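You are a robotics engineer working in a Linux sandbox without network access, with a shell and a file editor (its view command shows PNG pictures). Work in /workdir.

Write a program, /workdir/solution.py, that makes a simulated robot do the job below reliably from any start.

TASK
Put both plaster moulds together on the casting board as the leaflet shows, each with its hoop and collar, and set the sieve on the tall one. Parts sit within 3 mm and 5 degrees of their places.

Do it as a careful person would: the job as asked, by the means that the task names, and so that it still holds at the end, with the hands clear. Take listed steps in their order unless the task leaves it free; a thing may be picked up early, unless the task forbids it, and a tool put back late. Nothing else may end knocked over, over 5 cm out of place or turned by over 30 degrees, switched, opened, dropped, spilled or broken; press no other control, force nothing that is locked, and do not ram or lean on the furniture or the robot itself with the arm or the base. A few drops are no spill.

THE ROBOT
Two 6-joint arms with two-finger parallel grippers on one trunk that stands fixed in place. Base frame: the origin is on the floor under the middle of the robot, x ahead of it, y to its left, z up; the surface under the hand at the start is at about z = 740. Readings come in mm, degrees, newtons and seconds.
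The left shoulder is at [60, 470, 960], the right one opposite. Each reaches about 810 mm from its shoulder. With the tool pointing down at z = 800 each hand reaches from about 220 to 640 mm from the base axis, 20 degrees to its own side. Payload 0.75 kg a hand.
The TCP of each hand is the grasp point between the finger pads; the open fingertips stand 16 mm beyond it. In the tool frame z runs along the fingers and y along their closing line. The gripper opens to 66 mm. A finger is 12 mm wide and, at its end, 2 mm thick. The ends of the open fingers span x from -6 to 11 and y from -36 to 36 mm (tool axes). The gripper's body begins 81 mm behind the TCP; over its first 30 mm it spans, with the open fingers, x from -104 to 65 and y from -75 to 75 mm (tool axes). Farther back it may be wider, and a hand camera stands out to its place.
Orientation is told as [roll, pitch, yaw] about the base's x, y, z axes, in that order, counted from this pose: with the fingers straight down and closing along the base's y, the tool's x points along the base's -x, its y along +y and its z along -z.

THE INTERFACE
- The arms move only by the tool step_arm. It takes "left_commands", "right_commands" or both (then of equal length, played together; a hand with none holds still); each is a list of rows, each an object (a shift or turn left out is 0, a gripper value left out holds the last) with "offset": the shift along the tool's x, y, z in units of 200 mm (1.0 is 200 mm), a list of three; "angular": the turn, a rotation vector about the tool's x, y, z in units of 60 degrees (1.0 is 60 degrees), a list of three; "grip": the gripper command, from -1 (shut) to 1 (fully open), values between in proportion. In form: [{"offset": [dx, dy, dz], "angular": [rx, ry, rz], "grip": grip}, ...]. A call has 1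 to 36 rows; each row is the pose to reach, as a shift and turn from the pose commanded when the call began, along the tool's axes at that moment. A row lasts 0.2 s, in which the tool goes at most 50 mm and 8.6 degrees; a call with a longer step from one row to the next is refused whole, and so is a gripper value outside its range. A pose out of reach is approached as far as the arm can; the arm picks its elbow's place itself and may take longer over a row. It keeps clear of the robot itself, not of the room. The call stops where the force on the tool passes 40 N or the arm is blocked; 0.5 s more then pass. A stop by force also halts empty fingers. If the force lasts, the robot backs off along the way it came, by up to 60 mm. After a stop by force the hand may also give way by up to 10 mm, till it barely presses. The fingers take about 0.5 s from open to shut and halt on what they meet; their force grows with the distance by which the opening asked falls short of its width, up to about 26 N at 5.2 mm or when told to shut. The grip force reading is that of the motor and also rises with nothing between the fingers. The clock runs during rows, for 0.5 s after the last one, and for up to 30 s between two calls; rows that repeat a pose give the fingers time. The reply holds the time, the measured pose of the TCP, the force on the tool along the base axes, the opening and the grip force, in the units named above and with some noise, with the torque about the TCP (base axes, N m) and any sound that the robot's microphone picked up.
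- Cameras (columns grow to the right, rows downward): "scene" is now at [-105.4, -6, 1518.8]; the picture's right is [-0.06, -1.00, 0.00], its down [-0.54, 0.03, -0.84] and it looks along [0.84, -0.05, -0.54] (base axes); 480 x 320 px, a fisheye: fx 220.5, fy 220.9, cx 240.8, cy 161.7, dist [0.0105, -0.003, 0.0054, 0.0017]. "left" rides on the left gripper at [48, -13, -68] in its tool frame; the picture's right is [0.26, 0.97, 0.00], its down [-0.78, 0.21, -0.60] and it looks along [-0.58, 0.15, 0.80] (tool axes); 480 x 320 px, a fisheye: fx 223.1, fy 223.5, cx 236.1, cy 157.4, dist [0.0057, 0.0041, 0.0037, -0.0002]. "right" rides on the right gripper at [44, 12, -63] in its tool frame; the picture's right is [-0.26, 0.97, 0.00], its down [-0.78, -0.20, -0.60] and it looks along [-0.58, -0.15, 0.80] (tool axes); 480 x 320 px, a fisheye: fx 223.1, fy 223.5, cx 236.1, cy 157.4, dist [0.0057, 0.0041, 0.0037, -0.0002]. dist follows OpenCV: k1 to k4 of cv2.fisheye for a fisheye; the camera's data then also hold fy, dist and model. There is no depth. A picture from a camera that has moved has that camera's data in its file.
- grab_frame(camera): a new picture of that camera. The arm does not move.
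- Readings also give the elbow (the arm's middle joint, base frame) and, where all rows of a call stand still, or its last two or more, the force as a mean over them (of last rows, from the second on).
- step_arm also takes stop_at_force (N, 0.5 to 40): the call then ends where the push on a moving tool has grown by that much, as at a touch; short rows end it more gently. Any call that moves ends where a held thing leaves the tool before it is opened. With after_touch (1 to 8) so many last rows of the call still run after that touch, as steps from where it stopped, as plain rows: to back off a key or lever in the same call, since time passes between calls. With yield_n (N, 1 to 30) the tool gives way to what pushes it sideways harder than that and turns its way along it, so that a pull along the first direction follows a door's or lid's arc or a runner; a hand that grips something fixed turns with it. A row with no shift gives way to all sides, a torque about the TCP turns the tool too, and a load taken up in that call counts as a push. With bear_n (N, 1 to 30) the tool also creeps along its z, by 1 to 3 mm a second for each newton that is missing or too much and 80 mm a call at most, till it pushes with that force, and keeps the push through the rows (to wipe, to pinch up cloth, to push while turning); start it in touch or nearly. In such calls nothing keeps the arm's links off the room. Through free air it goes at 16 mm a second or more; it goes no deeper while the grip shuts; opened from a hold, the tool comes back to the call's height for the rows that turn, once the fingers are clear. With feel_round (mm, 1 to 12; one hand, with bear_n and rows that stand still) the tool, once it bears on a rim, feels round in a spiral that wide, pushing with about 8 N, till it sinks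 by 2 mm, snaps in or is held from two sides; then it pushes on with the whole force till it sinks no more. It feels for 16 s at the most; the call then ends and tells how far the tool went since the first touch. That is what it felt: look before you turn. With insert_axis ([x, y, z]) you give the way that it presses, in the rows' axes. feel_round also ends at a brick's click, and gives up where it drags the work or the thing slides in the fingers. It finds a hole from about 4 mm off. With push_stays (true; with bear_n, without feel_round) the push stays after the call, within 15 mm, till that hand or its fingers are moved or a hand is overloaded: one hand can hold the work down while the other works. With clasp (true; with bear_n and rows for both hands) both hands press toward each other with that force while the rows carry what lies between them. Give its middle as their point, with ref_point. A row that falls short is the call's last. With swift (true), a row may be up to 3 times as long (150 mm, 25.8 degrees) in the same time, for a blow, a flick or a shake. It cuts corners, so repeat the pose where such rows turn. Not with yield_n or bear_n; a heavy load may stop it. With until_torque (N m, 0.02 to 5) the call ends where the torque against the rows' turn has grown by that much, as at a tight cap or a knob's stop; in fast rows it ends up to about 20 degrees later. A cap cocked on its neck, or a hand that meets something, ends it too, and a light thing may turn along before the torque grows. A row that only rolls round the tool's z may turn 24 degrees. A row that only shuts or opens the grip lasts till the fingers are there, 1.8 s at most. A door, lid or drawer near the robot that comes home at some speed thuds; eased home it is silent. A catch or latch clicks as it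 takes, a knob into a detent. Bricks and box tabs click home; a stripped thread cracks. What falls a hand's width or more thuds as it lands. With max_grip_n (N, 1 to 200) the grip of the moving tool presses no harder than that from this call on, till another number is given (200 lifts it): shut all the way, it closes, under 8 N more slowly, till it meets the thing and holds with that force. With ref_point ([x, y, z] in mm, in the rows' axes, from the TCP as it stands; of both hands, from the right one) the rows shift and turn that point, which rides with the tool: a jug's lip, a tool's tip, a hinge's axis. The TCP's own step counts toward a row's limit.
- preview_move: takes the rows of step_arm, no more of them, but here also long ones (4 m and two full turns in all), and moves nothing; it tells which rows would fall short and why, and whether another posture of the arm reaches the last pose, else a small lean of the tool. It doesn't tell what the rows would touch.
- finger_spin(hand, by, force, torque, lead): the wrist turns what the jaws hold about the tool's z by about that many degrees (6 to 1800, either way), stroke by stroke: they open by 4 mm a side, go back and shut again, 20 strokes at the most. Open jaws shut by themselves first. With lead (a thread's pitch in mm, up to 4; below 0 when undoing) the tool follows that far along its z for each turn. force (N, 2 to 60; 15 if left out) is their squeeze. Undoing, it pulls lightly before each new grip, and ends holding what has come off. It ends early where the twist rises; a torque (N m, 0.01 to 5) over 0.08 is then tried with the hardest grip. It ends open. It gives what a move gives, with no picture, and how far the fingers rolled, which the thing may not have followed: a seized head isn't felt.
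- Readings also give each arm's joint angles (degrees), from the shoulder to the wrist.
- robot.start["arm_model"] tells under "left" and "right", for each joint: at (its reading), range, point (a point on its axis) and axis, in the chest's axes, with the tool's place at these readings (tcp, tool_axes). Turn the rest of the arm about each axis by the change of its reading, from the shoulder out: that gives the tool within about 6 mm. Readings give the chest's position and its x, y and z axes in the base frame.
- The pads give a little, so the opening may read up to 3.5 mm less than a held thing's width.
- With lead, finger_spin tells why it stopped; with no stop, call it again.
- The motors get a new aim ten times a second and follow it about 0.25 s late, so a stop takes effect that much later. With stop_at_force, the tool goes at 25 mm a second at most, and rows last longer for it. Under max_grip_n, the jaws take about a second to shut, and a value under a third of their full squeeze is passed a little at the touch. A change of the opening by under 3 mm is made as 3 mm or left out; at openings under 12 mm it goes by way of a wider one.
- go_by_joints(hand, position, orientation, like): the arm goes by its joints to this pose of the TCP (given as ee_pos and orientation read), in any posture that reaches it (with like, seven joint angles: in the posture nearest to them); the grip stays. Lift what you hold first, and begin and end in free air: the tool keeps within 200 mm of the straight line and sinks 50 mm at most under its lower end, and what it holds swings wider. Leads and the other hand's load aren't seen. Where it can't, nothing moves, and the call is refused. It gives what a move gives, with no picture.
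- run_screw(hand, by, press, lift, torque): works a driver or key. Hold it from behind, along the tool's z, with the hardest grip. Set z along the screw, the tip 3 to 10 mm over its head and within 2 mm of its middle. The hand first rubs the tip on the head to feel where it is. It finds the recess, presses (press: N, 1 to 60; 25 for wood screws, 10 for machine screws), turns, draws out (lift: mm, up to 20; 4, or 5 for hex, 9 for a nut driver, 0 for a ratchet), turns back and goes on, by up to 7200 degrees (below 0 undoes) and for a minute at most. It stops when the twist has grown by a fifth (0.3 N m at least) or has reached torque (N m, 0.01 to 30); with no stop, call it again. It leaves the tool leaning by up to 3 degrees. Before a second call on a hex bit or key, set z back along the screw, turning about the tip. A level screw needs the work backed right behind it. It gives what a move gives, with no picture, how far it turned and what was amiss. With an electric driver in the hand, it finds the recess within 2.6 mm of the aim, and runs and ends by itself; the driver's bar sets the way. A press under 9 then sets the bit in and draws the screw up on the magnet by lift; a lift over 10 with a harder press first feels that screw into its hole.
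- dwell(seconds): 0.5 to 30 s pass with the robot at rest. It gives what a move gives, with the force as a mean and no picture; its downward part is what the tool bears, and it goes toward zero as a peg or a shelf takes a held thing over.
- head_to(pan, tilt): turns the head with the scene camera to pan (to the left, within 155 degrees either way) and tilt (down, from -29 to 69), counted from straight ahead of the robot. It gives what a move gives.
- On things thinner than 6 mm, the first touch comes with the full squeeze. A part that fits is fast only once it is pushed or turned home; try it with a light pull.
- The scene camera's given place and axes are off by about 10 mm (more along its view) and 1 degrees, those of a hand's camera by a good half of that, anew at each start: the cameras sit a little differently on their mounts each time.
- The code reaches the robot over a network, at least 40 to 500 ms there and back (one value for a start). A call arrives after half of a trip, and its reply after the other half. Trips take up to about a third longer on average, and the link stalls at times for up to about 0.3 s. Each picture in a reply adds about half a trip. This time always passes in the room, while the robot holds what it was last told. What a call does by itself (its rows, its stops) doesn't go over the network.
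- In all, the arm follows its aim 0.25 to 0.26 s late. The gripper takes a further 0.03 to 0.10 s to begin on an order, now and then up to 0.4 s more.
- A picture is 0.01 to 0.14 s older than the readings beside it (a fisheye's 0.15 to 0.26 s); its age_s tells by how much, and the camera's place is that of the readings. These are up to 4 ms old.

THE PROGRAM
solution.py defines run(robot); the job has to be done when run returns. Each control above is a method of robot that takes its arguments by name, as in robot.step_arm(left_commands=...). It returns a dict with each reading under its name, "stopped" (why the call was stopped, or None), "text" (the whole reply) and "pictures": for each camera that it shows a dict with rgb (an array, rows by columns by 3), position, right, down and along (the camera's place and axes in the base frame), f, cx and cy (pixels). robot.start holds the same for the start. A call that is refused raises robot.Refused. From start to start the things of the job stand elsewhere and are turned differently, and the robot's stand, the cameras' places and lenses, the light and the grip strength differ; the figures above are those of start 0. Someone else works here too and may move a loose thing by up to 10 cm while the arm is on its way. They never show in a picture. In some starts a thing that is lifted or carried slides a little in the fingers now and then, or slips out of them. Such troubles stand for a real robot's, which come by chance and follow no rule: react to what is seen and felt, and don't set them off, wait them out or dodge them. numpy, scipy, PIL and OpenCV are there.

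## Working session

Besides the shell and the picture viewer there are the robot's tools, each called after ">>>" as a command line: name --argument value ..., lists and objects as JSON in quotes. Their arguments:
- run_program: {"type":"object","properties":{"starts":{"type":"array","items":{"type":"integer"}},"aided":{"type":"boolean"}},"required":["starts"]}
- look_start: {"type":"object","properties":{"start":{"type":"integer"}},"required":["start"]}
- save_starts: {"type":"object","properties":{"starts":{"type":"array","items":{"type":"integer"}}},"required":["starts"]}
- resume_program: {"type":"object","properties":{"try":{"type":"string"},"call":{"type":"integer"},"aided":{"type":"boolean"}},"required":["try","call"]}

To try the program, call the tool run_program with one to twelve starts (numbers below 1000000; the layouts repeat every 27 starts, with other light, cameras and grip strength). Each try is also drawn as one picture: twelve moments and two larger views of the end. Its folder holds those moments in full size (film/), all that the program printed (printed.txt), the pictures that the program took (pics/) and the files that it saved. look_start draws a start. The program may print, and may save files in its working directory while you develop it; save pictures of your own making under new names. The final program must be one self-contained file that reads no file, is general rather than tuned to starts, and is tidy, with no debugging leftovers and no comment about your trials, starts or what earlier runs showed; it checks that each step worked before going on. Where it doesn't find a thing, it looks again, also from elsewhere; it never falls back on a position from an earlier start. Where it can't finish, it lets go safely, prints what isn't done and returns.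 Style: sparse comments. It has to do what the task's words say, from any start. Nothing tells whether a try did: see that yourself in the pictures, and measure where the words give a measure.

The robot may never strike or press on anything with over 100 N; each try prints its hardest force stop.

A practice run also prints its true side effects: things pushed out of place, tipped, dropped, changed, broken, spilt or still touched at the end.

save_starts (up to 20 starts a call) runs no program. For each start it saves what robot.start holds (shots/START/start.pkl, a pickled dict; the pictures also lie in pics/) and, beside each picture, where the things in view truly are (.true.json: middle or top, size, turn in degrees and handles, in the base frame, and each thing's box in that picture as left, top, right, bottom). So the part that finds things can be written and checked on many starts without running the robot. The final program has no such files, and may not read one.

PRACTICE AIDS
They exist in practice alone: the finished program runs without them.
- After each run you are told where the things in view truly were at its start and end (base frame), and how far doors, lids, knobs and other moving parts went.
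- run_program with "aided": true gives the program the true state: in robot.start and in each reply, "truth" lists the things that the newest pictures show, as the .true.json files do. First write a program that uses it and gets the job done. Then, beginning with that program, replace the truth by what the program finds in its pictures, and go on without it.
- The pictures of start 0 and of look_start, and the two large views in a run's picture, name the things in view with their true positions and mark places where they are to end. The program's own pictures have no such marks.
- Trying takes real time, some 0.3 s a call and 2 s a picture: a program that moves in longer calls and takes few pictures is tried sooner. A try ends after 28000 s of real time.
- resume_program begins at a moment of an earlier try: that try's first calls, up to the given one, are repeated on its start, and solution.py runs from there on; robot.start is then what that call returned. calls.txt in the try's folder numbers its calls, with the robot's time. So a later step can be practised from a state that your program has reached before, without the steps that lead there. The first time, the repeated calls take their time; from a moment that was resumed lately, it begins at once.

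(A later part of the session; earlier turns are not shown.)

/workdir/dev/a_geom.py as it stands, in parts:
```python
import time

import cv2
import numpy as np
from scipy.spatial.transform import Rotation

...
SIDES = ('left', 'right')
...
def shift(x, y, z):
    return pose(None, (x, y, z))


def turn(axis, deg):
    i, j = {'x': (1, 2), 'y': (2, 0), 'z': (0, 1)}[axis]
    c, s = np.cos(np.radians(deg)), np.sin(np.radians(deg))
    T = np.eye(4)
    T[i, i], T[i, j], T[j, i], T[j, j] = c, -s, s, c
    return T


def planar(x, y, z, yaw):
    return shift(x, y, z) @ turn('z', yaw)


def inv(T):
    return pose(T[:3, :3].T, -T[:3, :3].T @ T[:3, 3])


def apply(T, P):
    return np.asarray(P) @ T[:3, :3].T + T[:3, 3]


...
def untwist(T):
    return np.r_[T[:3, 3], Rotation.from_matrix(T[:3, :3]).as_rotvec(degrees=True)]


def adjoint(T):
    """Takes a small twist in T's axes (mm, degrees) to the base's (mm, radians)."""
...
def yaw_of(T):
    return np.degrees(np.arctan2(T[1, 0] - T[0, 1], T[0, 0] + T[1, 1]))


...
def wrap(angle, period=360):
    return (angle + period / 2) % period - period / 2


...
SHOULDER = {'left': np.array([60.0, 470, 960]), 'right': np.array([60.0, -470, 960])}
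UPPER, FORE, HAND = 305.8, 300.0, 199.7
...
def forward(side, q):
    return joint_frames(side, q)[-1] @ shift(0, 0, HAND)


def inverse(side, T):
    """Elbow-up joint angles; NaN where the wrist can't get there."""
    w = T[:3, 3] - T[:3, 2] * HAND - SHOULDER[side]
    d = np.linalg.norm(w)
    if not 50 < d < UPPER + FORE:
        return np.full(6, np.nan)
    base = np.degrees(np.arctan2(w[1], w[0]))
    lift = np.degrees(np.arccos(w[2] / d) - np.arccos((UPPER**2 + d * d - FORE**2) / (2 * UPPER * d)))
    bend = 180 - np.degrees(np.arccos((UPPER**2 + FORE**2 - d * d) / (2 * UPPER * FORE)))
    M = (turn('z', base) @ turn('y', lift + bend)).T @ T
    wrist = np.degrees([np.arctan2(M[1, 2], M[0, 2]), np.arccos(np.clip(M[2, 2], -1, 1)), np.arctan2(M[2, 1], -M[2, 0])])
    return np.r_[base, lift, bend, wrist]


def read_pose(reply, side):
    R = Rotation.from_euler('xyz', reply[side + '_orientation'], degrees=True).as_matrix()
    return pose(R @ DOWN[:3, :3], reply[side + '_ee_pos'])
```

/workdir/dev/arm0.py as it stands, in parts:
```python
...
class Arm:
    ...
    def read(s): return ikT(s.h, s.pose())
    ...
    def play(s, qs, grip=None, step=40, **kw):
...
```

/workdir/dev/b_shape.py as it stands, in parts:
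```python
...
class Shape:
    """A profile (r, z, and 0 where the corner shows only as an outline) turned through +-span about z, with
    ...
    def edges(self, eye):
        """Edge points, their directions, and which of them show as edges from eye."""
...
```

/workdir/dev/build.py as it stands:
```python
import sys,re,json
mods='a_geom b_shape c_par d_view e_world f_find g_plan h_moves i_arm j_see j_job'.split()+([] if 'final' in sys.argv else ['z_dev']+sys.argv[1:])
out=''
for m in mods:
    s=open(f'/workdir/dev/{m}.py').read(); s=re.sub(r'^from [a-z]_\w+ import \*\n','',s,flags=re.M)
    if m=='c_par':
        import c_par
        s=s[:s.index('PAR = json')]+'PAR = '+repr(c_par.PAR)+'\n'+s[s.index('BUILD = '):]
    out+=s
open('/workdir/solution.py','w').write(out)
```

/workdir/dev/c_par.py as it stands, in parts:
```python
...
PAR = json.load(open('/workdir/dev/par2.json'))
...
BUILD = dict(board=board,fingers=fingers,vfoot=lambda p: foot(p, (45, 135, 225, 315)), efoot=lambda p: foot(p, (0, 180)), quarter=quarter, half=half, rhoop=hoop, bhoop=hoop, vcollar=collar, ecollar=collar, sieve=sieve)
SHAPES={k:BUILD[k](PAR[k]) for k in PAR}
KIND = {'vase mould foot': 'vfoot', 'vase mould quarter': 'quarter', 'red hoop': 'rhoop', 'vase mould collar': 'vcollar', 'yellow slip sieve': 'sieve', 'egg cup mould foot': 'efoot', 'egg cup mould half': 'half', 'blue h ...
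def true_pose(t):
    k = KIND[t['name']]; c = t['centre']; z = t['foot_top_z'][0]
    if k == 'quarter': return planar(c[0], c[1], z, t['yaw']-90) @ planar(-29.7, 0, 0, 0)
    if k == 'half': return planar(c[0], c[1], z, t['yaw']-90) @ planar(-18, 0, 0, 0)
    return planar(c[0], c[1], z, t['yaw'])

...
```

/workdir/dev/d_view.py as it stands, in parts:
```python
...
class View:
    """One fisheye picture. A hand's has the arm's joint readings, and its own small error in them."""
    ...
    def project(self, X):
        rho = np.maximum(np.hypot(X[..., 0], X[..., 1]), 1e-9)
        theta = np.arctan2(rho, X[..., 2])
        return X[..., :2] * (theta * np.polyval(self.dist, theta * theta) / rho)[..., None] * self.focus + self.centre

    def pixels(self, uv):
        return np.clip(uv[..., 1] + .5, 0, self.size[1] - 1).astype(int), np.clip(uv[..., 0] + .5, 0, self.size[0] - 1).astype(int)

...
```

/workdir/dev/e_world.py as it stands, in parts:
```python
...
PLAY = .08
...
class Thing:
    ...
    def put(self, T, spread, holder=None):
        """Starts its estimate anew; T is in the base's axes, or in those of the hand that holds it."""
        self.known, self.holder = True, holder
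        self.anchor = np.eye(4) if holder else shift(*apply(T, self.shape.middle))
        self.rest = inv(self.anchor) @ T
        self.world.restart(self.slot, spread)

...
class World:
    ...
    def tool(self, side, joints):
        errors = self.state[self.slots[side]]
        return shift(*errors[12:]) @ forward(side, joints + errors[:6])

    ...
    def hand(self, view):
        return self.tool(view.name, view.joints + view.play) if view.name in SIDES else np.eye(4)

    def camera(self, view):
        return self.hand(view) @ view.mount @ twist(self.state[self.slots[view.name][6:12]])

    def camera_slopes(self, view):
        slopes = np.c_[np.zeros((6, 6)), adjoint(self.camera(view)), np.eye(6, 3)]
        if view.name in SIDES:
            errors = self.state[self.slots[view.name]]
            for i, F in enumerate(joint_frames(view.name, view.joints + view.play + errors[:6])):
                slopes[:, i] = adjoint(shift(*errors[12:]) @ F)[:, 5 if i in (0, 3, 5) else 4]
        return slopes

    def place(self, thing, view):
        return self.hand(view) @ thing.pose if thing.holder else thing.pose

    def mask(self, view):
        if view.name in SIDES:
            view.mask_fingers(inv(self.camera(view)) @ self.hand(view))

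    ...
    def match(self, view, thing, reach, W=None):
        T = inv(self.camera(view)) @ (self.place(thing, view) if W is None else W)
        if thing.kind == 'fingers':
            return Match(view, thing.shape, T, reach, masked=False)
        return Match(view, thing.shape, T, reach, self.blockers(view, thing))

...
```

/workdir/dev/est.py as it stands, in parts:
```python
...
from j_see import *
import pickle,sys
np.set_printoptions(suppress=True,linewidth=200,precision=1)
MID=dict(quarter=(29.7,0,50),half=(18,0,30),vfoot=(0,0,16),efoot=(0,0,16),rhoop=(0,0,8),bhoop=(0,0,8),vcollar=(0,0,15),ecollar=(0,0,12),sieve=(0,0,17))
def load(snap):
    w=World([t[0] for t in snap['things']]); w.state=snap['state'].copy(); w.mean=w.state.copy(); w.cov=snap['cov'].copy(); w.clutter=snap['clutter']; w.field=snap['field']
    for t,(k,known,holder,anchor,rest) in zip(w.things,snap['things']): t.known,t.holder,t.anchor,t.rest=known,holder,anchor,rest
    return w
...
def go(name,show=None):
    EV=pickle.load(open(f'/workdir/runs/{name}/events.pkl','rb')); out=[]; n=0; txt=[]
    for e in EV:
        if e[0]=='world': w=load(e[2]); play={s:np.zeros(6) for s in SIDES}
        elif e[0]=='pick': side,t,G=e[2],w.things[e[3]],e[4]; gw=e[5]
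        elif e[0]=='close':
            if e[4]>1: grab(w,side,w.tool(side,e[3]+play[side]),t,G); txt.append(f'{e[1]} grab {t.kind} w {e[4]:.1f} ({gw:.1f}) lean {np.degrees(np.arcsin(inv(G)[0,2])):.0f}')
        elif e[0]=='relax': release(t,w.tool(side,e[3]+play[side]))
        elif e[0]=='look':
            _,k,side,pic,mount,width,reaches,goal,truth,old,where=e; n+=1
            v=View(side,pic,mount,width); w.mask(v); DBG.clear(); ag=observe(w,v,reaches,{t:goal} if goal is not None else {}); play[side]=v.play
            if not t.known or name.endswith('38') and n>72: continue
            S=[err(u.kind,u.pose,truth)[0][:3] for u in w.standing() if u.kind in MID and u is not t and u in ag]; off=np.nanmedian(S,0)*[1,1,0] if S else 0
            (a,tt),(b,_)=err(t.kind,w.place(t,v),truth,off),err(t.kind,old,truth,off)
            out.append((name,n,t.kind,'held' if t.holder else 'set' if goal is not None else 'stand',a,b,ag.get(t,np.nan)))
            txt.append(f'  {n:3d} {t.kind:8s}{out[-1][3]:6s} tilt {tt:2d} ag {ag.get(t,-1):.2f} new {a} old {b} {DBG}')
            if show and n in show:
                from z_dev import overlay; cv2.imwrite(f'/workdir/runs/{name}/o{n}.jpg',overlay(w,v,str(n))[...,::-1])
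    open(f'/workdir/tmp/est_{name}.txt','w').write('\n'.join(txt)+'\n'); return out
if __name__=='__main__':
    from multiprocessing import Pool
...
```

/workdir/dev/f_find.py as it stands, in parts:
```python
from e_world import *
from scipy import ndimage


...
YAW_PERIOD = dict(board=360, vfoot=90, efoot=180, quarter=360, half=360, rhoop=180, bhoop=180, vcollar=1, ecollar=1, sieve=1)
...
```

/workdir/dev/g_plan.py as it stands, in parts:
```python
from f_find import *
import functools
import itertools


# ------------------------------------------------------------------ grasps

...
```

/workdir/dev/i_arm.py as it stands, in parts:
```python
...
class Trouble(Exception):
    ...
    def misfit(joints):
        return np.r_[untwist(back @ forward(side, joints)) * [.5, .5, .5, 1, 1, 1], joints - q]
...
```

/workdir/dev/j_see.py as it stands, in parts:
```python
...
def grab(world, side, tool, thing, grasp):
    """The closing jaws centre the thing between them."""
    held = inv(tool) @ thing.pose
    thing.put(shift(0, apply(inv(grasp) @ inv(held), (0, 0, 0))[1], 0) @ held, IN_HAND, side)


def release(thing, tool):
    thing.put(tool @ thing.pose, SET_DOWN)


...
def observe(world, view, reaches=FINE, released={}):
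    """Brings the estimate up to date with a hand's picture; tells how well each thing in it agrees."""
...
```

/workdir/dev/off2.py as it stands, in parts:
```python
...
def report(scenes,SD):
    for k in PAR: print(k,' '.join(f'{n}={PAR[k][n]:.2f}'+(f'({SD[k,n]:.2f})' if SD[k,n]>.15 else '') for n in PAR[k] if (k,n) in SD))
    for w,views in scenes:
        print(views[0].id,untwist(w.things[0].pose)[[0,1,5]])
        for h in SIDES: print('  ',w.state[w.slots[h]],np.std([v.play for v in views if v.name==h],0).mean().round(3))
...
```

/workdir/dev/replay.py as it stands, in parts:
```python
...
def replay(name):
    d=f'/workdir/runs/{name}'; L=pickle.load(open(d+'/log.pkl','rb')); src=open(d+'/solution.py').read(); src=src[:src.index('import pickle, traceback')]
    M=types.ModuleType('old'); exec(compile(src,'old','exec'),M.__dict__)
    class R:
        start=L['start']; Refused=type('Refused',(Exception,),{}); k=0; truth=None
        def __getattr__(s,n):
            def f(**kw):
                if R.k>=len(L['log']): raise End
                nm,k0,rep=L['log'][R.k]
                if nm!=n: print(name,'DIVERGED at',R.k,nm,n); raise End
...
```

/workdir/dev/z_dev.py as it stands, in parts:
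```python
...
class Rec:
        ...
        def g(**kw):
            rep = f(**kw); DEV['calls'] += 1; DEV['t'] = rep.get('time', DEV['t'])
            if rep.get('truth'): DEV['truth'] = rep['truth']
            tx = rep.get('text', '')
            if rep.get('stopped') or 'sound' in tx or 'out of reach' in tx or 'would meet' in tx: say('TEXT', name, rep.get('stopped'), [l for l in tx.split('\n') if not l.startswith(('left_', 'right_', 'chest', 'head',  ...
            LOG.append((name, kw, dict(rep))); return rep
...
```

```bash
cd /workdir/dev; cp par3.json par3_ctx5.json
cat > off3.py <<'E'
"""Shape fit on the looks of logged runs."""
from est import *
import c_par
class Scene(World):
    def blockers(s,view,but=None):
        back=inv(s.camera(view)); return [(t.shape,back@s.place(t,view)) for t in view.things if t is not but]
def collect(name):
    EV=pickle.load(open(f'/workdir/runs/{name}/events.pkl','rb')); recs=[]; n=0
    for e in EV:
        if e[0]=='world': w=load(e[2]); play={s:np.zeros(6) for s in SIDES}
        elif e[0]=='pick': side,t,G=e[2],w.things[e[3]],e[4]
        elif e[0]=='close':
            if e[4]>1: grab(w,side,w.tool(side,e[3]+play[side]),t,G)
        elif e[0]=='relax': release(t,w.tool(side,e[3]+play[side]))
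        elif e[0]=='look':
            _,k,side,pic,mount,width,reaches,goal,truth,old,where=e; n+=1
            v=View(side,pic,mount,width); w.mask(v); ag=observe(w,v,reaches,{t:goal} if goal is not None else {}); play[side]=v.play; v.oriented=None; v.n=n; v.rgb=v.rgb.astype(np.uint8)
            items=[]
            for i,u in enumerate(w.things):
                if not u.known or u.kind=='fingers' or u.holder not in (None,side): continue
                if u.holder: items.append((('h',n),u.kind,u.pose,None,ag.get(u,0))); continue
                if u.kind=='board': items.append((0,'board',u.pose,None,ag.get(u,0))); continue
                c=apply(u.pose,MID[u.kind]); x=min((x for x in truth if KIND.get(x['name'])==u.kind),key=lambda x:np.linalg.norm(c-x['centre']),default=None)
                ok=x and np.linalg.norm(c-x['centre'])<9 and x['tilt']==0
                items.append(((i,*x['centre'],x['yaw']) if ok else ('x',n,i),u.kind,u.pose,true_pose(x) if ok else None,ag.get(u,0)*bool(ok)))
            recs.append((v,items))
    recs=[r for k,r in enumerate(recs) if k%2==0 or name.endswith('49') and k>75]
    keys={}
    for v,items in recs:
        for it in items:
            if it[0] not in keys or it[4]>keys[it[0]][4]: keys[it[0]]=it
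    S=Scene([it[1] for it in keys.values()]); S.state[:45]=w.state[:45]; T=dict(zip(keys,S.things))
    for v,items in recs:
        v.things=[T[it[0]] for it in items]; v.used=[T[it[0]] for it in items if it[4]>.4]
        for it in items:
            t=T[it[0]]; _,kind,W,true,_=keys[it[0]]
            if isinstance(it[0],tuple) and it[0][0]=='h': t.put(W,(1,.7,1,1,1,1),v.name)
            elif true is None: t.put(W,(5,5,.01,.01,.01,1))
            else:
                per=YAW_PERIOD[kind]; true=true@turn('z',round(wrap(yaw_of(W)-yaw_of(true))/per)*per)
                t.put(true,(.35,.35,.15,.15,.15,.4)); S.state[t.slot]=untwist(inv(t.anchor)@W@inv(t.rest))
    return S,[v for v,_ in recs]
def variants(free):
    Sd={}
    for k in free:
        for n in free[k]:
            for e in (.02,-.02,.004,-.004):
                s=BUILD[k]({**PAR[k],n:PAR[k][n]+e}); o=SHAPES[k]
                if (len(s.sharp),len(s.rounded),len(s.walls))==(len(o.sharp),len(o.rounded),len(o.walls)): Sd[k,n]=(s,e); break
    return Sd
def reduce_scene(i):
    w,views=SC[i]; names,Sd,reach=JOB; NS=len(names); n=len(w.state); N=n+NS; H=np.zeros((N,N)); g=np.zeros(N); P=np.linalg.inv(w.cov); H[:n,:n]=P; g[:n]=P@(w.state-w.mean); pl=[]; stats=[]
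    for v in views:
        A=np.zeros((N+6,N+6)); b=np.zeros(N+6); C=w.camera(v); sl=w.camera_slopes(v); rgb=v.rgb; v.rgb=rgb.astype(np.float32)
        for t in v.used:
            m=w.match(v,t,reach)
            if m.seen<8: continue
            W=w.place(t,v); r,rows=m.misfit(C,W); cam=-rows@sl
            if t.holder: cam[:,:6]=cam[:,12:]=0
            pv=w.hand(v) if t.holder else t.anchor; eye=(inv(W)@C)[:3,3]
            sh=[i for i,a in enumerate(names) if a[0]==t.kind and a in Sd]
            Js=[((Sd[names[i]][0].edges(eye)[0][m.index]-m.points)@W[:3,:3].T*rows[:,:3]).sum(1)/Sd[names[i]][1] for i in sh]
            J=np.c_[cam,rows@adjoint(pv@shift(*w.state[t.slot[:3]])),np.array(Js).reshape(-1,len(r)).T,cam[:,:6]]
            ix=np.r_[w.slots[v.name],t.slot,n+np.array(sh,int),N+np.arange(6)]
            A[np.ix_(ix,ix)]+=J.T@(J*m.weights[:,None]); b[ix]+=J.T@(m.weights*r); stats.append((t.kind+'*'*bool(t.holder),m.agreed/m.seen))
        v.rgb=rgb; K=np.linalg.inv(A[N:,N:]+np.eye(6)/PLAY**2); pull=b[N:]+v.play/PLAY**2
        H+=A[:N,:N]-A[:N,N:]@K@A[N:,:N]; g+=b[:N]-A[:N,N:]@K@pull; pl.append((K@pull,K@A[N:,:N]))
    K=np.linalg.inv(H[:n,:n]); return H[n:,n:]-H[n:,:n]@K@H[:n,n:],g[n:]-H[n:,:n]@K@g[:n],K@g[:n],K@H[:n,n:],pl,stats
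def step(free,reach):
    global JOB
    from multiprocessing import Pool
    for w,_ in SC:
        for t in w.things: t.shape=SHAPES[t.kind]
    names=[(k,n) for k in free for n in free[k]]; JOB=names,variants(free),reach
    with Pool(2) as p: R=p.map(reduce_scene,range(len(SC)),1)
    Cov=np.linalg.inv(np.eye(len(names))/.5**2+sum(r[0] for r in R)); x=-Cov@sum(r[1] for r in R) if names else np.zeros(0)
    for (k,n),d in zip(names,x): PAR[k][n]+=float(d)
    for k in free: SHAPES[k]=BUILD[k](PAR[k])
    for (w,views),(_,_,a,B,pl,_) in zip(SC,R):
        st=-a-B@x; w.state+=st
        for v,(o,c) in zip(views,pl): v.play=v.play-o-c@np.r_[st,x]
    S=sum((r[5] for r in R),[]); print(reach,' '.join(f'{k[:2]}{k[-1]*("*" in k)}{np.median([a for j,a in S if j==k]):.2f}' for k in sorted({k for k,_ in S})),flush=True)
    return dict(zip(names,np.sqrt(np.diag(Cov))))
if __name__=='__main__':
    if sys.argv[1]=='collect':
        from multiprocessing import Pool
        SC=Pool(2).map(collect,sys.argv[2:],1)
        for r in (3,3,2): step({},r)
        pickle.dump(SC,open('../tmp/sc3.pkl','wb'))
    else:
        SC=pickle.load(open('../tmp/sc3.pkl','rb')); free={k:[n for n in PAR[k] if n not in('f',)] for k in PAR if k not in('board','fingers')}
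        for r in map(int,sys.argv[1:]): SD=step(free,r)
        for k in free: print(k,' '.join(f'{n}={PAR[k][n]:.2f}'+(f'({SD[k,n]:.2f})' if SD[k,n]>.12 else '') for n in free[k]))
        json.dump(PAR,open('par4.json','w')); pickle.dump(SC,open('../tmp/sc3b.pkl','wb'))
E
python3 - <<'E'
import json
p=json.load(open('/workdir/dev/par3.json')); p['vcollar'].update(rc=23.5,cc=2.1,hc=3,zb=23); json.dump(p,open('/workdir/dev/par3.json','w'))
E
export OMP_NUM_THREADS=1 OPENBLAS_NUM_THREADS=1; time python3 off3.py collect 023_start{49,33,46,37,34,30}; time python3 off3.py 4 4 3 3 2 2
```

```text
3 bh0.62 bh*0.67 bo0.79 ec0.65 ec*0.44 ef0.69 ef*0.56 ha0.62 ha*0.51 qu0.62 qu*0.63 rh0.63 rh*0.69 si0.83 si*0.75 vc0.59 vc*0.48 vf0.66 vf*0.50
3 bh0.73 bh*0.69 bo0.86 ec0.70 ec*0.44 ef0.75 ef*0.64 ha0.67 ha*0.55 qu0.68 qu*0.71 rh0.67 rh*0.72 si0.87 si*0.75 vc0.60 vc*0.48 vf0.71 vf*0.57
2 bh0.73 bh*0.69 bo0.86 ec0.72 ec*0.44 ef0.79 ef*0.66 ha0.70 ha*0.58 qu0.69 qu*0.72 rh0.68 rh*0.72 si0.88 si*0.75 vc0.62 vc*0.48 vf0.73 vf*0.58
4 bh0.73 bh*0.69 bo0.85 ec0.69 ec*0.44 ef0.76 ef*0.67 ha0.66 ha*0.57 qu0.68 qu*0.71 rh0.65 rh*0.71 si0.88 si*0.75 vc0.60 vc*0.46 vf0.72 vf*0.59
4 bh0.74 bh*0.80 bo0.85 ec0.69 ec*0.48 ef0.76 ef*0.68 ha0.68 ha*0.59 qu0.69 qu*0.72 rh0.66 rh*0.77 si0.88 si*0.77 vc0.67 vc*0.53 vf0.72 vf*0.60
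3 bh0.76 bh*0.83 bo0.86 ec0.71 ec*0.49 ef0.78 ef*0.69 ha0.70 ha*0.61 qu0.70 qu*0.73 rh0.66 rh*0.78 si0.88 si*0.78 vc0.78 vc*0.58 vf0.74 vf*0.61
3 bh0.76 bh*0.83 bo0.86 ec0.71 ec*0.49 ef0.78 ef*0.69 ha0.71 ha*0.63 qu0.70 qu*0.73 rh0.66 rh*0.79 si0.88 si*0.78 vc0.80 vc*0.59 vf0.74 vf*0.62
2 bh0.76 bh*0.84 bo0.87 ec0.73 ec*0.48 ef0.78 ef*0.70 ha0.73 ha*0.64 qu0.70 qu*0.74 rh0.68 rh*0.79 si0.88 si*0.78 vc0.81 vc*0.59 vf0.74 vf*0.62
2 bh0.76 bh*0.84 bo0.87 ec0.73 ec*0.48 ef0.79 ef*0.70 ha0.74 ha*0.64 qu0.71 qu*0.74 rh0.68 rh*0.79 si0.89 si*0.77 vc0.81 vc*0.60 vf0.74 vf*0.62
vfoot a=59.10 b=59.11 H=31.65 zs=23.15 zf=15.45 rb=21.89 cb=2.82 hb=3.32 rr=50.07 cr=2.30 hr=3.01 rw=2.47 z0=0.20
efoot a=51.97 b=43.02 H=31.69 zs=23.16 zf=15.44 rb=13.94 cb=2.97 hb=3.23 rr=37.07 cr=2.33 hr=2.96 rw=0.92 z0=0.46
quarter rb=22.28 R=48.92 z0=6.00 zs=57.80 r=44.38 zc=93.61 rt=41.44 H=99.90 rc=25.57 cc=2.14 hc=3.17 zb=92.86 rn=17.68 rm=13.60 zn=85.73 r0=21.34 r1=28.11 r2=32.49 r3=34.62 r4=33.11 r5=29.89 zk=15.84 rm2=16.86
half rb=14.34 R=36.00 z0=2.44 zs=29.75 r=32.46 zc=53.52 rt=29.55 H=59.85 rc=21.69 cc=2.15 hc=3.10 zb=52.99 rn=21.66 r0=19.11 r1=17.93 r2=15.43(0.15) r3=10.29(0.24) zk=23.65 rk=9.81
rhoop ri=45.07 ro=48.23 H=15.26 w=5.78 L=68.68 z0=0.51(0.17) z1=14.30
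bhoop ri=33.21 ro=36.33 H=15.03 w=5.56 L=56.65 z0=0.02(0.18) z1=14.45
vcollar ri=15.94 rs=25.00(0.50) zs=6.57 R=40.81 H=28.10 hR=0.26 cR=0.17 rc=25.11 cc=0.50 hc=4.49 zb=23.26 rj=17.73
ecollar ri=17.33 rs=19.41(0.25) zs=6.07 R=28.47 H=23.29 hR=1.71 cR=0.18 rc=20.51 cc=1.63 hc=2.55 zb=16.96 rj=19.14
sieve rs=22.92(0.21) zs=6.20(0.14) R=29.13 H=33.79 ri=25.75 zb=8.76(0.14) rm=19.78 zm=7.00(0.50)
real	2m14.938s
user	4m4.321s
sys	0m2.059s

real	0m35.366s
user	0m56.530s
sys	0m1.373s
```

```bash
cd /workdir/dev; cat > t34.py <<'E'
from off3 import *
import off3
SC=pickle.load(open('../tmp/sc3b.pkl','rb')); ims=[]
def crop(w,v,t,raw=False):
    v.rgb=v.rgb.astype(np.float32); m=w.match(v,t,2); uv=m.spots-m.offsets[:,None]*m.normals; lo,hi=uv.min(0)-6,uv.max(0)+6; c=(lo+hi)/2; s=340/(hi-lo).max()
    M=np.array([[-s,0,172+s*c[0]],[0,-s,172+s*c[1]]]); im=cv2.warpAffine(v.rgb,M,(345,345),flags=cv2.INTER_CUBIC); im=np.clip(im*230/np.percentile(im,98),0,255).astype(np.uint8)
    for u in ([] if raw else uv@M[:,:2].T+M[:,2]): cv2.circle(im,(int(u[0]*8),int(u[1]*8)),7,(0,255,0),-1,cv2.LINE_AA,3)
    return im[...,::-1]
for kind,held in (('vcollar',0),('vcollar',1),('ecollar',0),('ecollar',1),('half',0),('quarter',0)):
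    C=[]
    for w,views in SC:
        for v in views:
            for t in v.used:
                if t.kind==kind and bool(t.holder)==held:
                    W=w.place(t,v); e=(inv(W)@w.camera(v))[:3,3]; u=v.project(apply(inv(w.camera(v))@W,t.shape.points)); vis=v.clear[v.pixels(u)].mean()
                    C.append((vis**3/np.linalg.norm(e-t.shape.middle)*(np.hypot(*e[:2])/np.linalg.norm(e))**(1-held),len(C),w,v,t))
    _,_,w,v,t=max(C); ims+=[crop(w,v,t,True),crop(w,v,t)]
cv2.imwrite('/workdir/tmp/a.png',np.vstack([np.hstack(ims[i:i+4]) for i in range(0,12,4)]))
E
python3 t34.py
```

```text
(no output)
```

View /workdir/tmp/a.png

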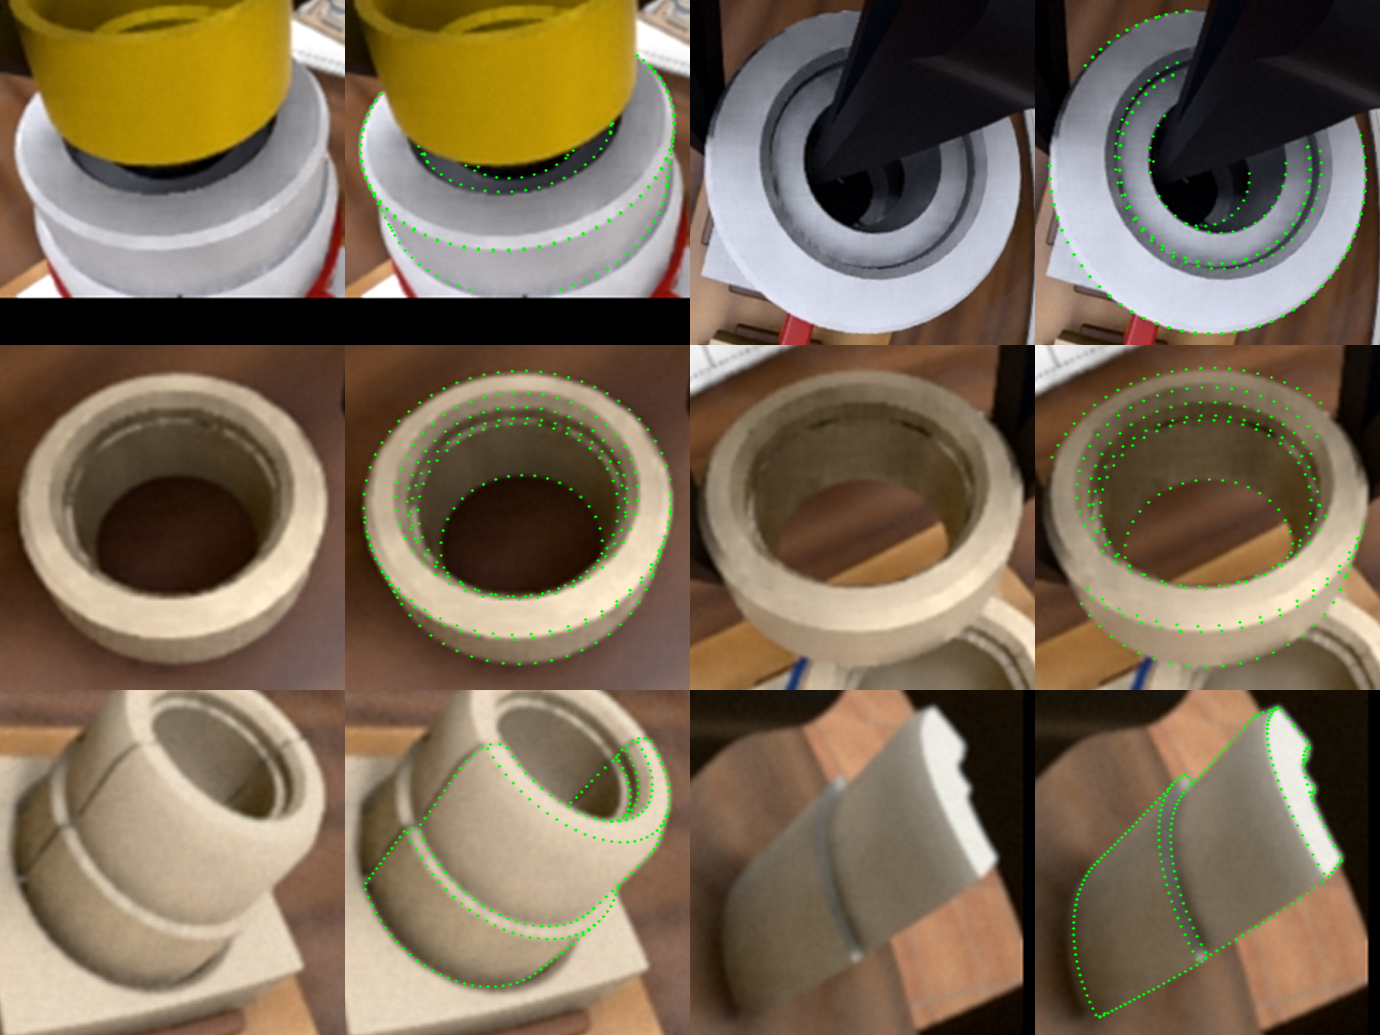

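```bash
cd /workdir/dev; python3 - <<'E'
import json
p=json.load(open('/workdir/dev/par4.json'))
p['vcollar'].update(H=29.9,hR=2,cR=2,R=40.7,rc=24.6,cc=2.2,hc=3,zb=23,rs=25,zs=6.2)
p['ecollar'].update(H=23.9,hR=2,cR=2,R=28.5,rc=20.6,cc=2.2,hc=3,zb=17,rs=21,zs=6.2)
p['quarter'].update(rm=17.3,rm2=18)
json.dump(p,open('/workdir/dev/par3.json','w'))
s=open('off3.py').read()
s=s.replace("if n not in('f',)]","if n not in('f',) and not (k.endswith('collar') and n in 'H hR cR cc hc zb rs'.split())]")
open('off3.py','w').write(s)
E
export OMP_NUM_THREADS=1 OPENBLAS_NUM_THREADS=1; python3 off3.py 5 4 4 3 3 3 2 2 | tail -10; cp par4.json par3.json; python3 t34.py
```

```text
2 bh0.77 bh*0.84 bo0.87 ec0.75 ec*0.58 ef0.79 ef*0.69 ha0.73 ha*0.67 qu0.69 qu*0.74 rh0.68 rh*0.79 si0.89 si*0.77 vc0.73 vc*0.70 vf0.74 vf*0.62
vfoot a=59.10 b=59.11 H=31.65 zs=23.15 zf=15.48 rb=21.90 cb=2.83 hb=3.31 rr=50.06 cr=2.31 hr=3.00 rw=2.52 z0=0.19
efoot a=51.98 b=43.02 H=31.71 zs=23.16 zf=15.30 rb=13.91 cb=2.95 hb=3.26 rr=37.07 cr=2.33 hr=2.96 rw=0.53 z0=0.46
quarter rb=22.29 R=48.92 z0=5.87 zs=57.81 r=44.38 zc=93.58 rt=41.44 H=99.89 rc=25.57 cc=2.14 hc=3.17 zb=92.86 rn=17.66 rm=17.59 zn=87.28(0.49) r0=21.14 r1=28.21 r2=32.49 r3=34.63 r4=33.11 r5=29.89 zk=15.83 rm2=17.76
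half rb=14.07 R=35.99 z0=0.44 zs=29.71 r=32.47 zc=53.49 rt=29.53 H=59.86 rc=21.69 cc=2.13 hc=3.13 zb=52.97 rn=21.66 r0=19.15 r1=17.92 r2=15.44(0.15) r3=10.30(0.24) zk=23.65 rk=9.81
rhoop ri=45.07 ro=48.22 H=15.25 w=5.80 L=68.67 z0=0.55(0.17) z1=14.29
bhoop ri=33.21 ro=36.33 H=15.02 w=5.54 L=56.64 z0=-0.03(0.18) z1=14.44
vcollar ri=15.87 zs=6.37 R=40.73 rc=25.63 rj=17.72
ecollar ri=17.22 zs=6.22 R=28.61 rc=20.17 rj=19.12
sieve rs=22.92(0.21) zs=6.21(0.14) R=29.14 H=33.80 ri=25.75 zb=8.78(0.14) rm=19.76 zm=7.00(0.50)
```

View /workdir/tmp/a.png

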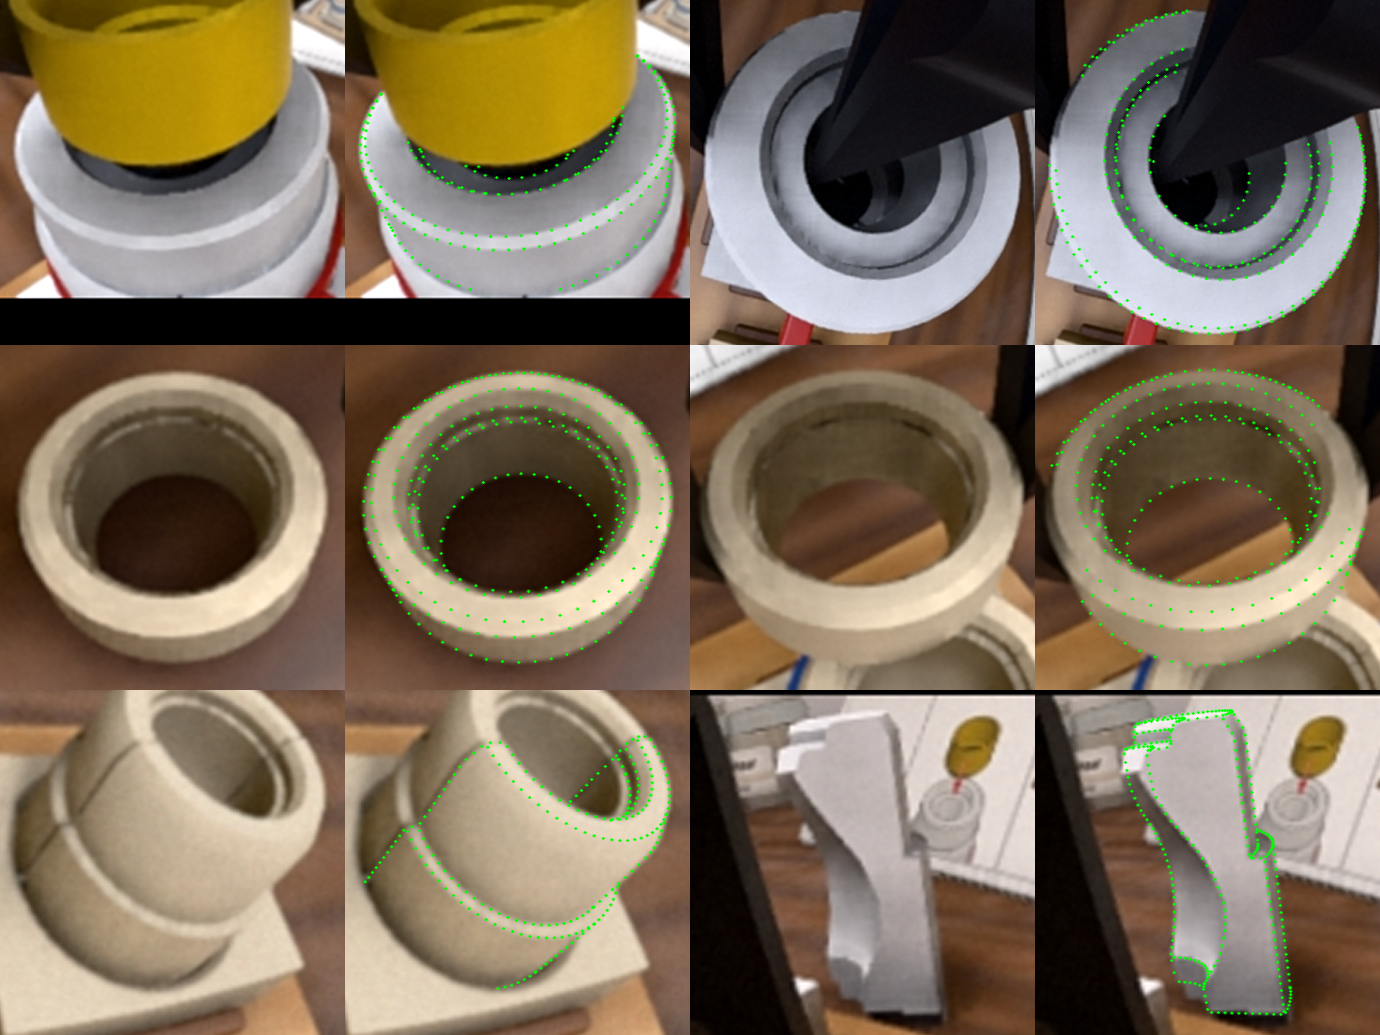

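```bash
cd /workdir/dev; mkdir -p old6; cp [a-j]_*.py z_dev.py old6/; cp c_par.py c_par_old.py
cat > devkit.py <<'E'
from a_geom import *
KIND = {'vase mould foot': 'vfoot', 'vase mould quarter': 'quarter', 'red hoop': 'rhoop', 'vase mould collar': 'vcollar', 'yellow slip sieve': 'sieve', 'egg cup mould foot': 'efoot', 'egg cup mould half': 'half', 'blue hoop': 'bhoop', 'egg cup mould collar': 'ecollar'}
def true_pose(t):
    k = KIND[t['name']]; c = t['centre']; z = t['foot_top_z'][0]
    if k == 'quarter': return planar(c[0], c[1], z, t['yaw']-90) @ planar(-29.7, 0, 0, 0)
    if k == 'half': return planar(c[0], c[1], z, t['yaw']-90) @ planar(-18, 0, 0, 0)
    return planar(c[0], c[1], z, t['yaw'])
E
cat > c_par.py <<'E'
from b_shape import *


def casting_board():
    boxes = [(-79.7, -154.7, 0, 79.7, 154.7, 15, 0)]
    for y, dx, dy, long_x, long_y in ((70, 63.9, 63.9, 41.2, 41.2), (-80, 47.9, 56.9, 30, 36.3)):
        for s in (-1, 1):
            boxes += [(s * dx - 4.25, y - long_y, 16.3, s * dx + 4.25, y + long_y, 24, 2),
                      (-long_x, y + s * dy - 4.25, 16.3, long_x, y + s * dy + 4.25, 24, 2)]
    return Shape(boxes=boxes, pitch=4)


def foot(length, breadth, boss, recess, rib, bearings):
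    rim = recess + 2.3
    profile = [(0, 0, 0), (rim + .6, 0, 0), (rim + .6, 23.15, 0), (rim, 23.15), (recess, 20.15), (recess, 15.4),
               (boss, 15.4), (boss, 28.4), (boss - 2.9, 31.7), (0, 31.7, 0)]
    ribs = [apply(turn('z', a), [(boss + 3, y, 15.4), (recess - 2, y, 15.4)]) for a in bearings for y in (-rib, rib)]
    return Shape(profile, boxes=[(-length, -breadth, .3, length, breadth, 23.15, 0)], bore=rim, lines=ribs)


def hoop(inner, outer, lugs):
    return Shape([(inner, 0), (outer, 0), (outer, 15.15), (inner, 15.15)],
                 boxes=[(outer - 1, -5.7, .3, lugs, 5.7, 14.4, 0), (-lugs, -5.7, .3, 1 - outer, 5.7, 14.4, 0)])


def collar(height, outer, spigot, recess, mouth, bore):
    return Shape([(bore, 0), (spigot, 0), (spigot, 6.3, 0), (outer, 6.3), (outer, height - 2), (outer - 2, height),
                  (recess + 2.2, height), (recess, height - 3), (recess, height - 6.9), (mouth, height - 6.9)])


def open_fingers():
    lines = []
    for s in (-1, 1):
        a, b = (-1.4, s * 32.6, 14.7), (8.7, s * 32.8, 14.7)
        lines += [(a, b), (a, (-16.8, s * 36.7, -30)), (b, (15.8, s * 47.7, -20))]
    return Shape(lines=lines, boxes=[(-1, -1, -200, 1, 1, -199, 0)], pitch=1.5)


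SHAPES = {
    'board': casting_board(),
    'fingers': open_fingers(),
    'vfoot': foot(59.1, 59.1, 21.9, 50.05, 2.4, (45, 135, 225, 315)),
    'efoot': foot(52, 43, 13.9, 37.05, 1.2, (0, 180)),
    'quarter': Shape([(22.3, 5.9), (48.9, 5.9), (48.9, 57.8), (44.4, 57.8), (44.4, 93.6, 0), (41.45, 99.9), (27.7, 99.9),
                      (25.55, 96.7), (25.55, 92.9), (17.65, 92.9), (17.75, 80, 0), (21.15, 72, 0), (28.2, 62, 0), (32.5, 53, 0),
                      (34.6, 43, 0), (33.1, 34, 0), (29.9, 26, 0), (22.3, 15.8)], span=45, pitch=2.5, throat=19),
    'half': Shape([(14.1, .4), (36, .4), (36, 29.7), (32.45, 29.7), (32.45, 53.5, 0), (29.55, 59.85), (23.8, 59.85), (21.7, 56.7),
                   (21.7, 53), (19.15, 45, 0), (17.9, 36, 0), (15.4, 29, 0), (10.3, 24, 0), (9.8, 23.6), (14.1, 23.6)], span=90, pitch=2.5),
    'rhoop': hoop(45.05, 48.2, 68.7),
    'bhoop': hoop(33.2, 36.35, 56.65),
    'vcollar': collar(29.9, 40.7, 25, 25.6, 17.7, 15.9),
    'ecollar': collar(23.9, 28.6, 21, 20.2, 19.1, 17.2),
    'sieve': Shape([(0, 0, 0), (23, 0), (23, 6.2, 0), (29.15, 6.2), (29.15, 33.8), (25.75, 33.8), (25.75, 8.8), (19.8, 8.8),
                    (19.8, 7, 0), (0, 7, 0)]),
}

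# z, then the x and y (from the pad) that a finger spans there
FINGER = np.array([(16, -4.5, 7, 0, 2), (0, -9.5, 10, 1, 9.5), (-20, -16.5, 14.5, 2, 18), (-40, -24, 20, 3, 25),
                   (-55, -28, 30, 4, 28), (-75, -22, 22, 4, 28)])


def finger_ring(z, width, sign):
    x0, x1, y0, y1 = (np.interp(-z, -FINGER[:, 0], column) for column in FINGER.T[1:])
    corners = np.array([(x, sign * (width / 2 + y), z) for x, y in ((x0, y0), (x1, y0), (x1, y1), (x0, y1))])
    return np.vstack([np.linspace(a, b, 4, endpoint=False) for a, b in zip(corners, np.roll(corners, 1, 0))])
E
python3 - <<'E'
import json; print(json.load(open('/workdir/dev/par3.json'))['fingers'])
s=open('a_geom.py').read()
a=s.index('def inverse'); b=s.index('def read_pose')
s=s[:a]+'''def inverse(side, T):
    """Elbow-up joint angles for a pose or an array of poses; NaN where the wrist can't get there."""
    w = T[..., :3, 3] - T[..., :3, 2] * HAND - SHOULDER[side]
    d = np.linalg.norm(w, axis=-1)
    d = np.where((d > 50) & (d < UPPER + FORE), d, np.nan)
    base = np.arctan2(w[..., 1], w[..., 0])
    lift = np.arccos(w[..., 2] / d) - np.arccos((UPPER**2 + d * d - FORE**2) / (2 * UPPER * d))
    bend = np.pi - np.arccos((UPPER**2 + FORE**2 - d * d) / (2 * UPPER * FORE))
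    cb, sb, cp, sp = (f(angle)[..., None] for angle in (base, lift + bend) for f in (np.cos, np.sin))
    ahead, up = cb * T[..., 0, :3] + sb * T[..., 1, :3], T[..., 2, :3]
    x, y, z = cp * ahead - sp * up, cb * T[..., 1, :3] - sb * T[..., 0, :3], sp * ahead + cp * up
    wrist = np.arctan2(y[..., 2], x[..., 2]), np.arccos(np.clip(z[..., 2], -1, 1)), np.arctan2(z[..., 1], -z[..., 0])
    return np.degrees(np.stack([base, lift, bend, *wrist], -1))


'''+s[b:]
s=s.replace('import time\n\n','import functools\nimport heapq\nimport itertools\n\n').replace('from scipy.spatial','from scipy import ndimage\nfrom scipy.spatial')
open('a_geom.py','w').write(s)
for f,x in (('f_find.py','from scipy import ndimage\n'),('g_plan.py','import functools\nimport itertools\n')):
    s=open(f).read().replace(x,''); open(f,'w').write(s)
s=open('est.py').read().replace('import pickle,sys','from devkit import *\nimport pickle,sys,time'); open('est.py','w').write(s)
s=open('z_dev.py').read().replace('import pickle, traceback','from devkit import *\nimport pickle, traceback, time'); open('z_dev.py','w').write(s)
open('build.py','w').write('''import sys,re
mods='a_geom b_shape c_par d_view e_world f_find g_plan h_moves i_arm j_see j_job'.split()+([] if 'final' in sys.argv else ['devkit','z_dev']+sys.argv[1:])
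out=''
for m in mods:
    s=re.sub(r'^from ([a-z]_\\w+|devkit) import \\*\\n','',open(f'/workdir/dev/{m}.py').read(),flags=re.M)
    out+=('\\n#DEV\\n' if m=='devkit' else '')+s
open('/workdir/solution.py','w').write(out)
''')
s=open('replay.py').read().replace("src[:src.index('import pickle, traceback')]","src.split('#DEV')[0].split('import pickle, traceback')[0]"); open('replay.py','w').write(s)
E
python3 - <<'E'
import sys; sys.path.insert(0,'/workdir/dev')
from c_par import *
q=np.array([20,30,80,-40,70,120.]); print(inverse('left',forward('left',q)), inverse('left',np.array([[forward('left',q),shift(2000,0,0)]])))
E
```

```text
{'x0': -1.4, 'y0': 32.65, 'x1': 8.7, 'y1': 32.8, 'z': 14.7, 'x2': -16.8, 'y2': 36.7, 'x3': 15.8, 'y3': 47.7}
[ 20.  30.  80. -40.  70. 120.] [[[ 20.          30.          80.         -40.          70.
   120.        ]
  [-13.61854166          nan          nan          nan          nan
            nan]]]
```

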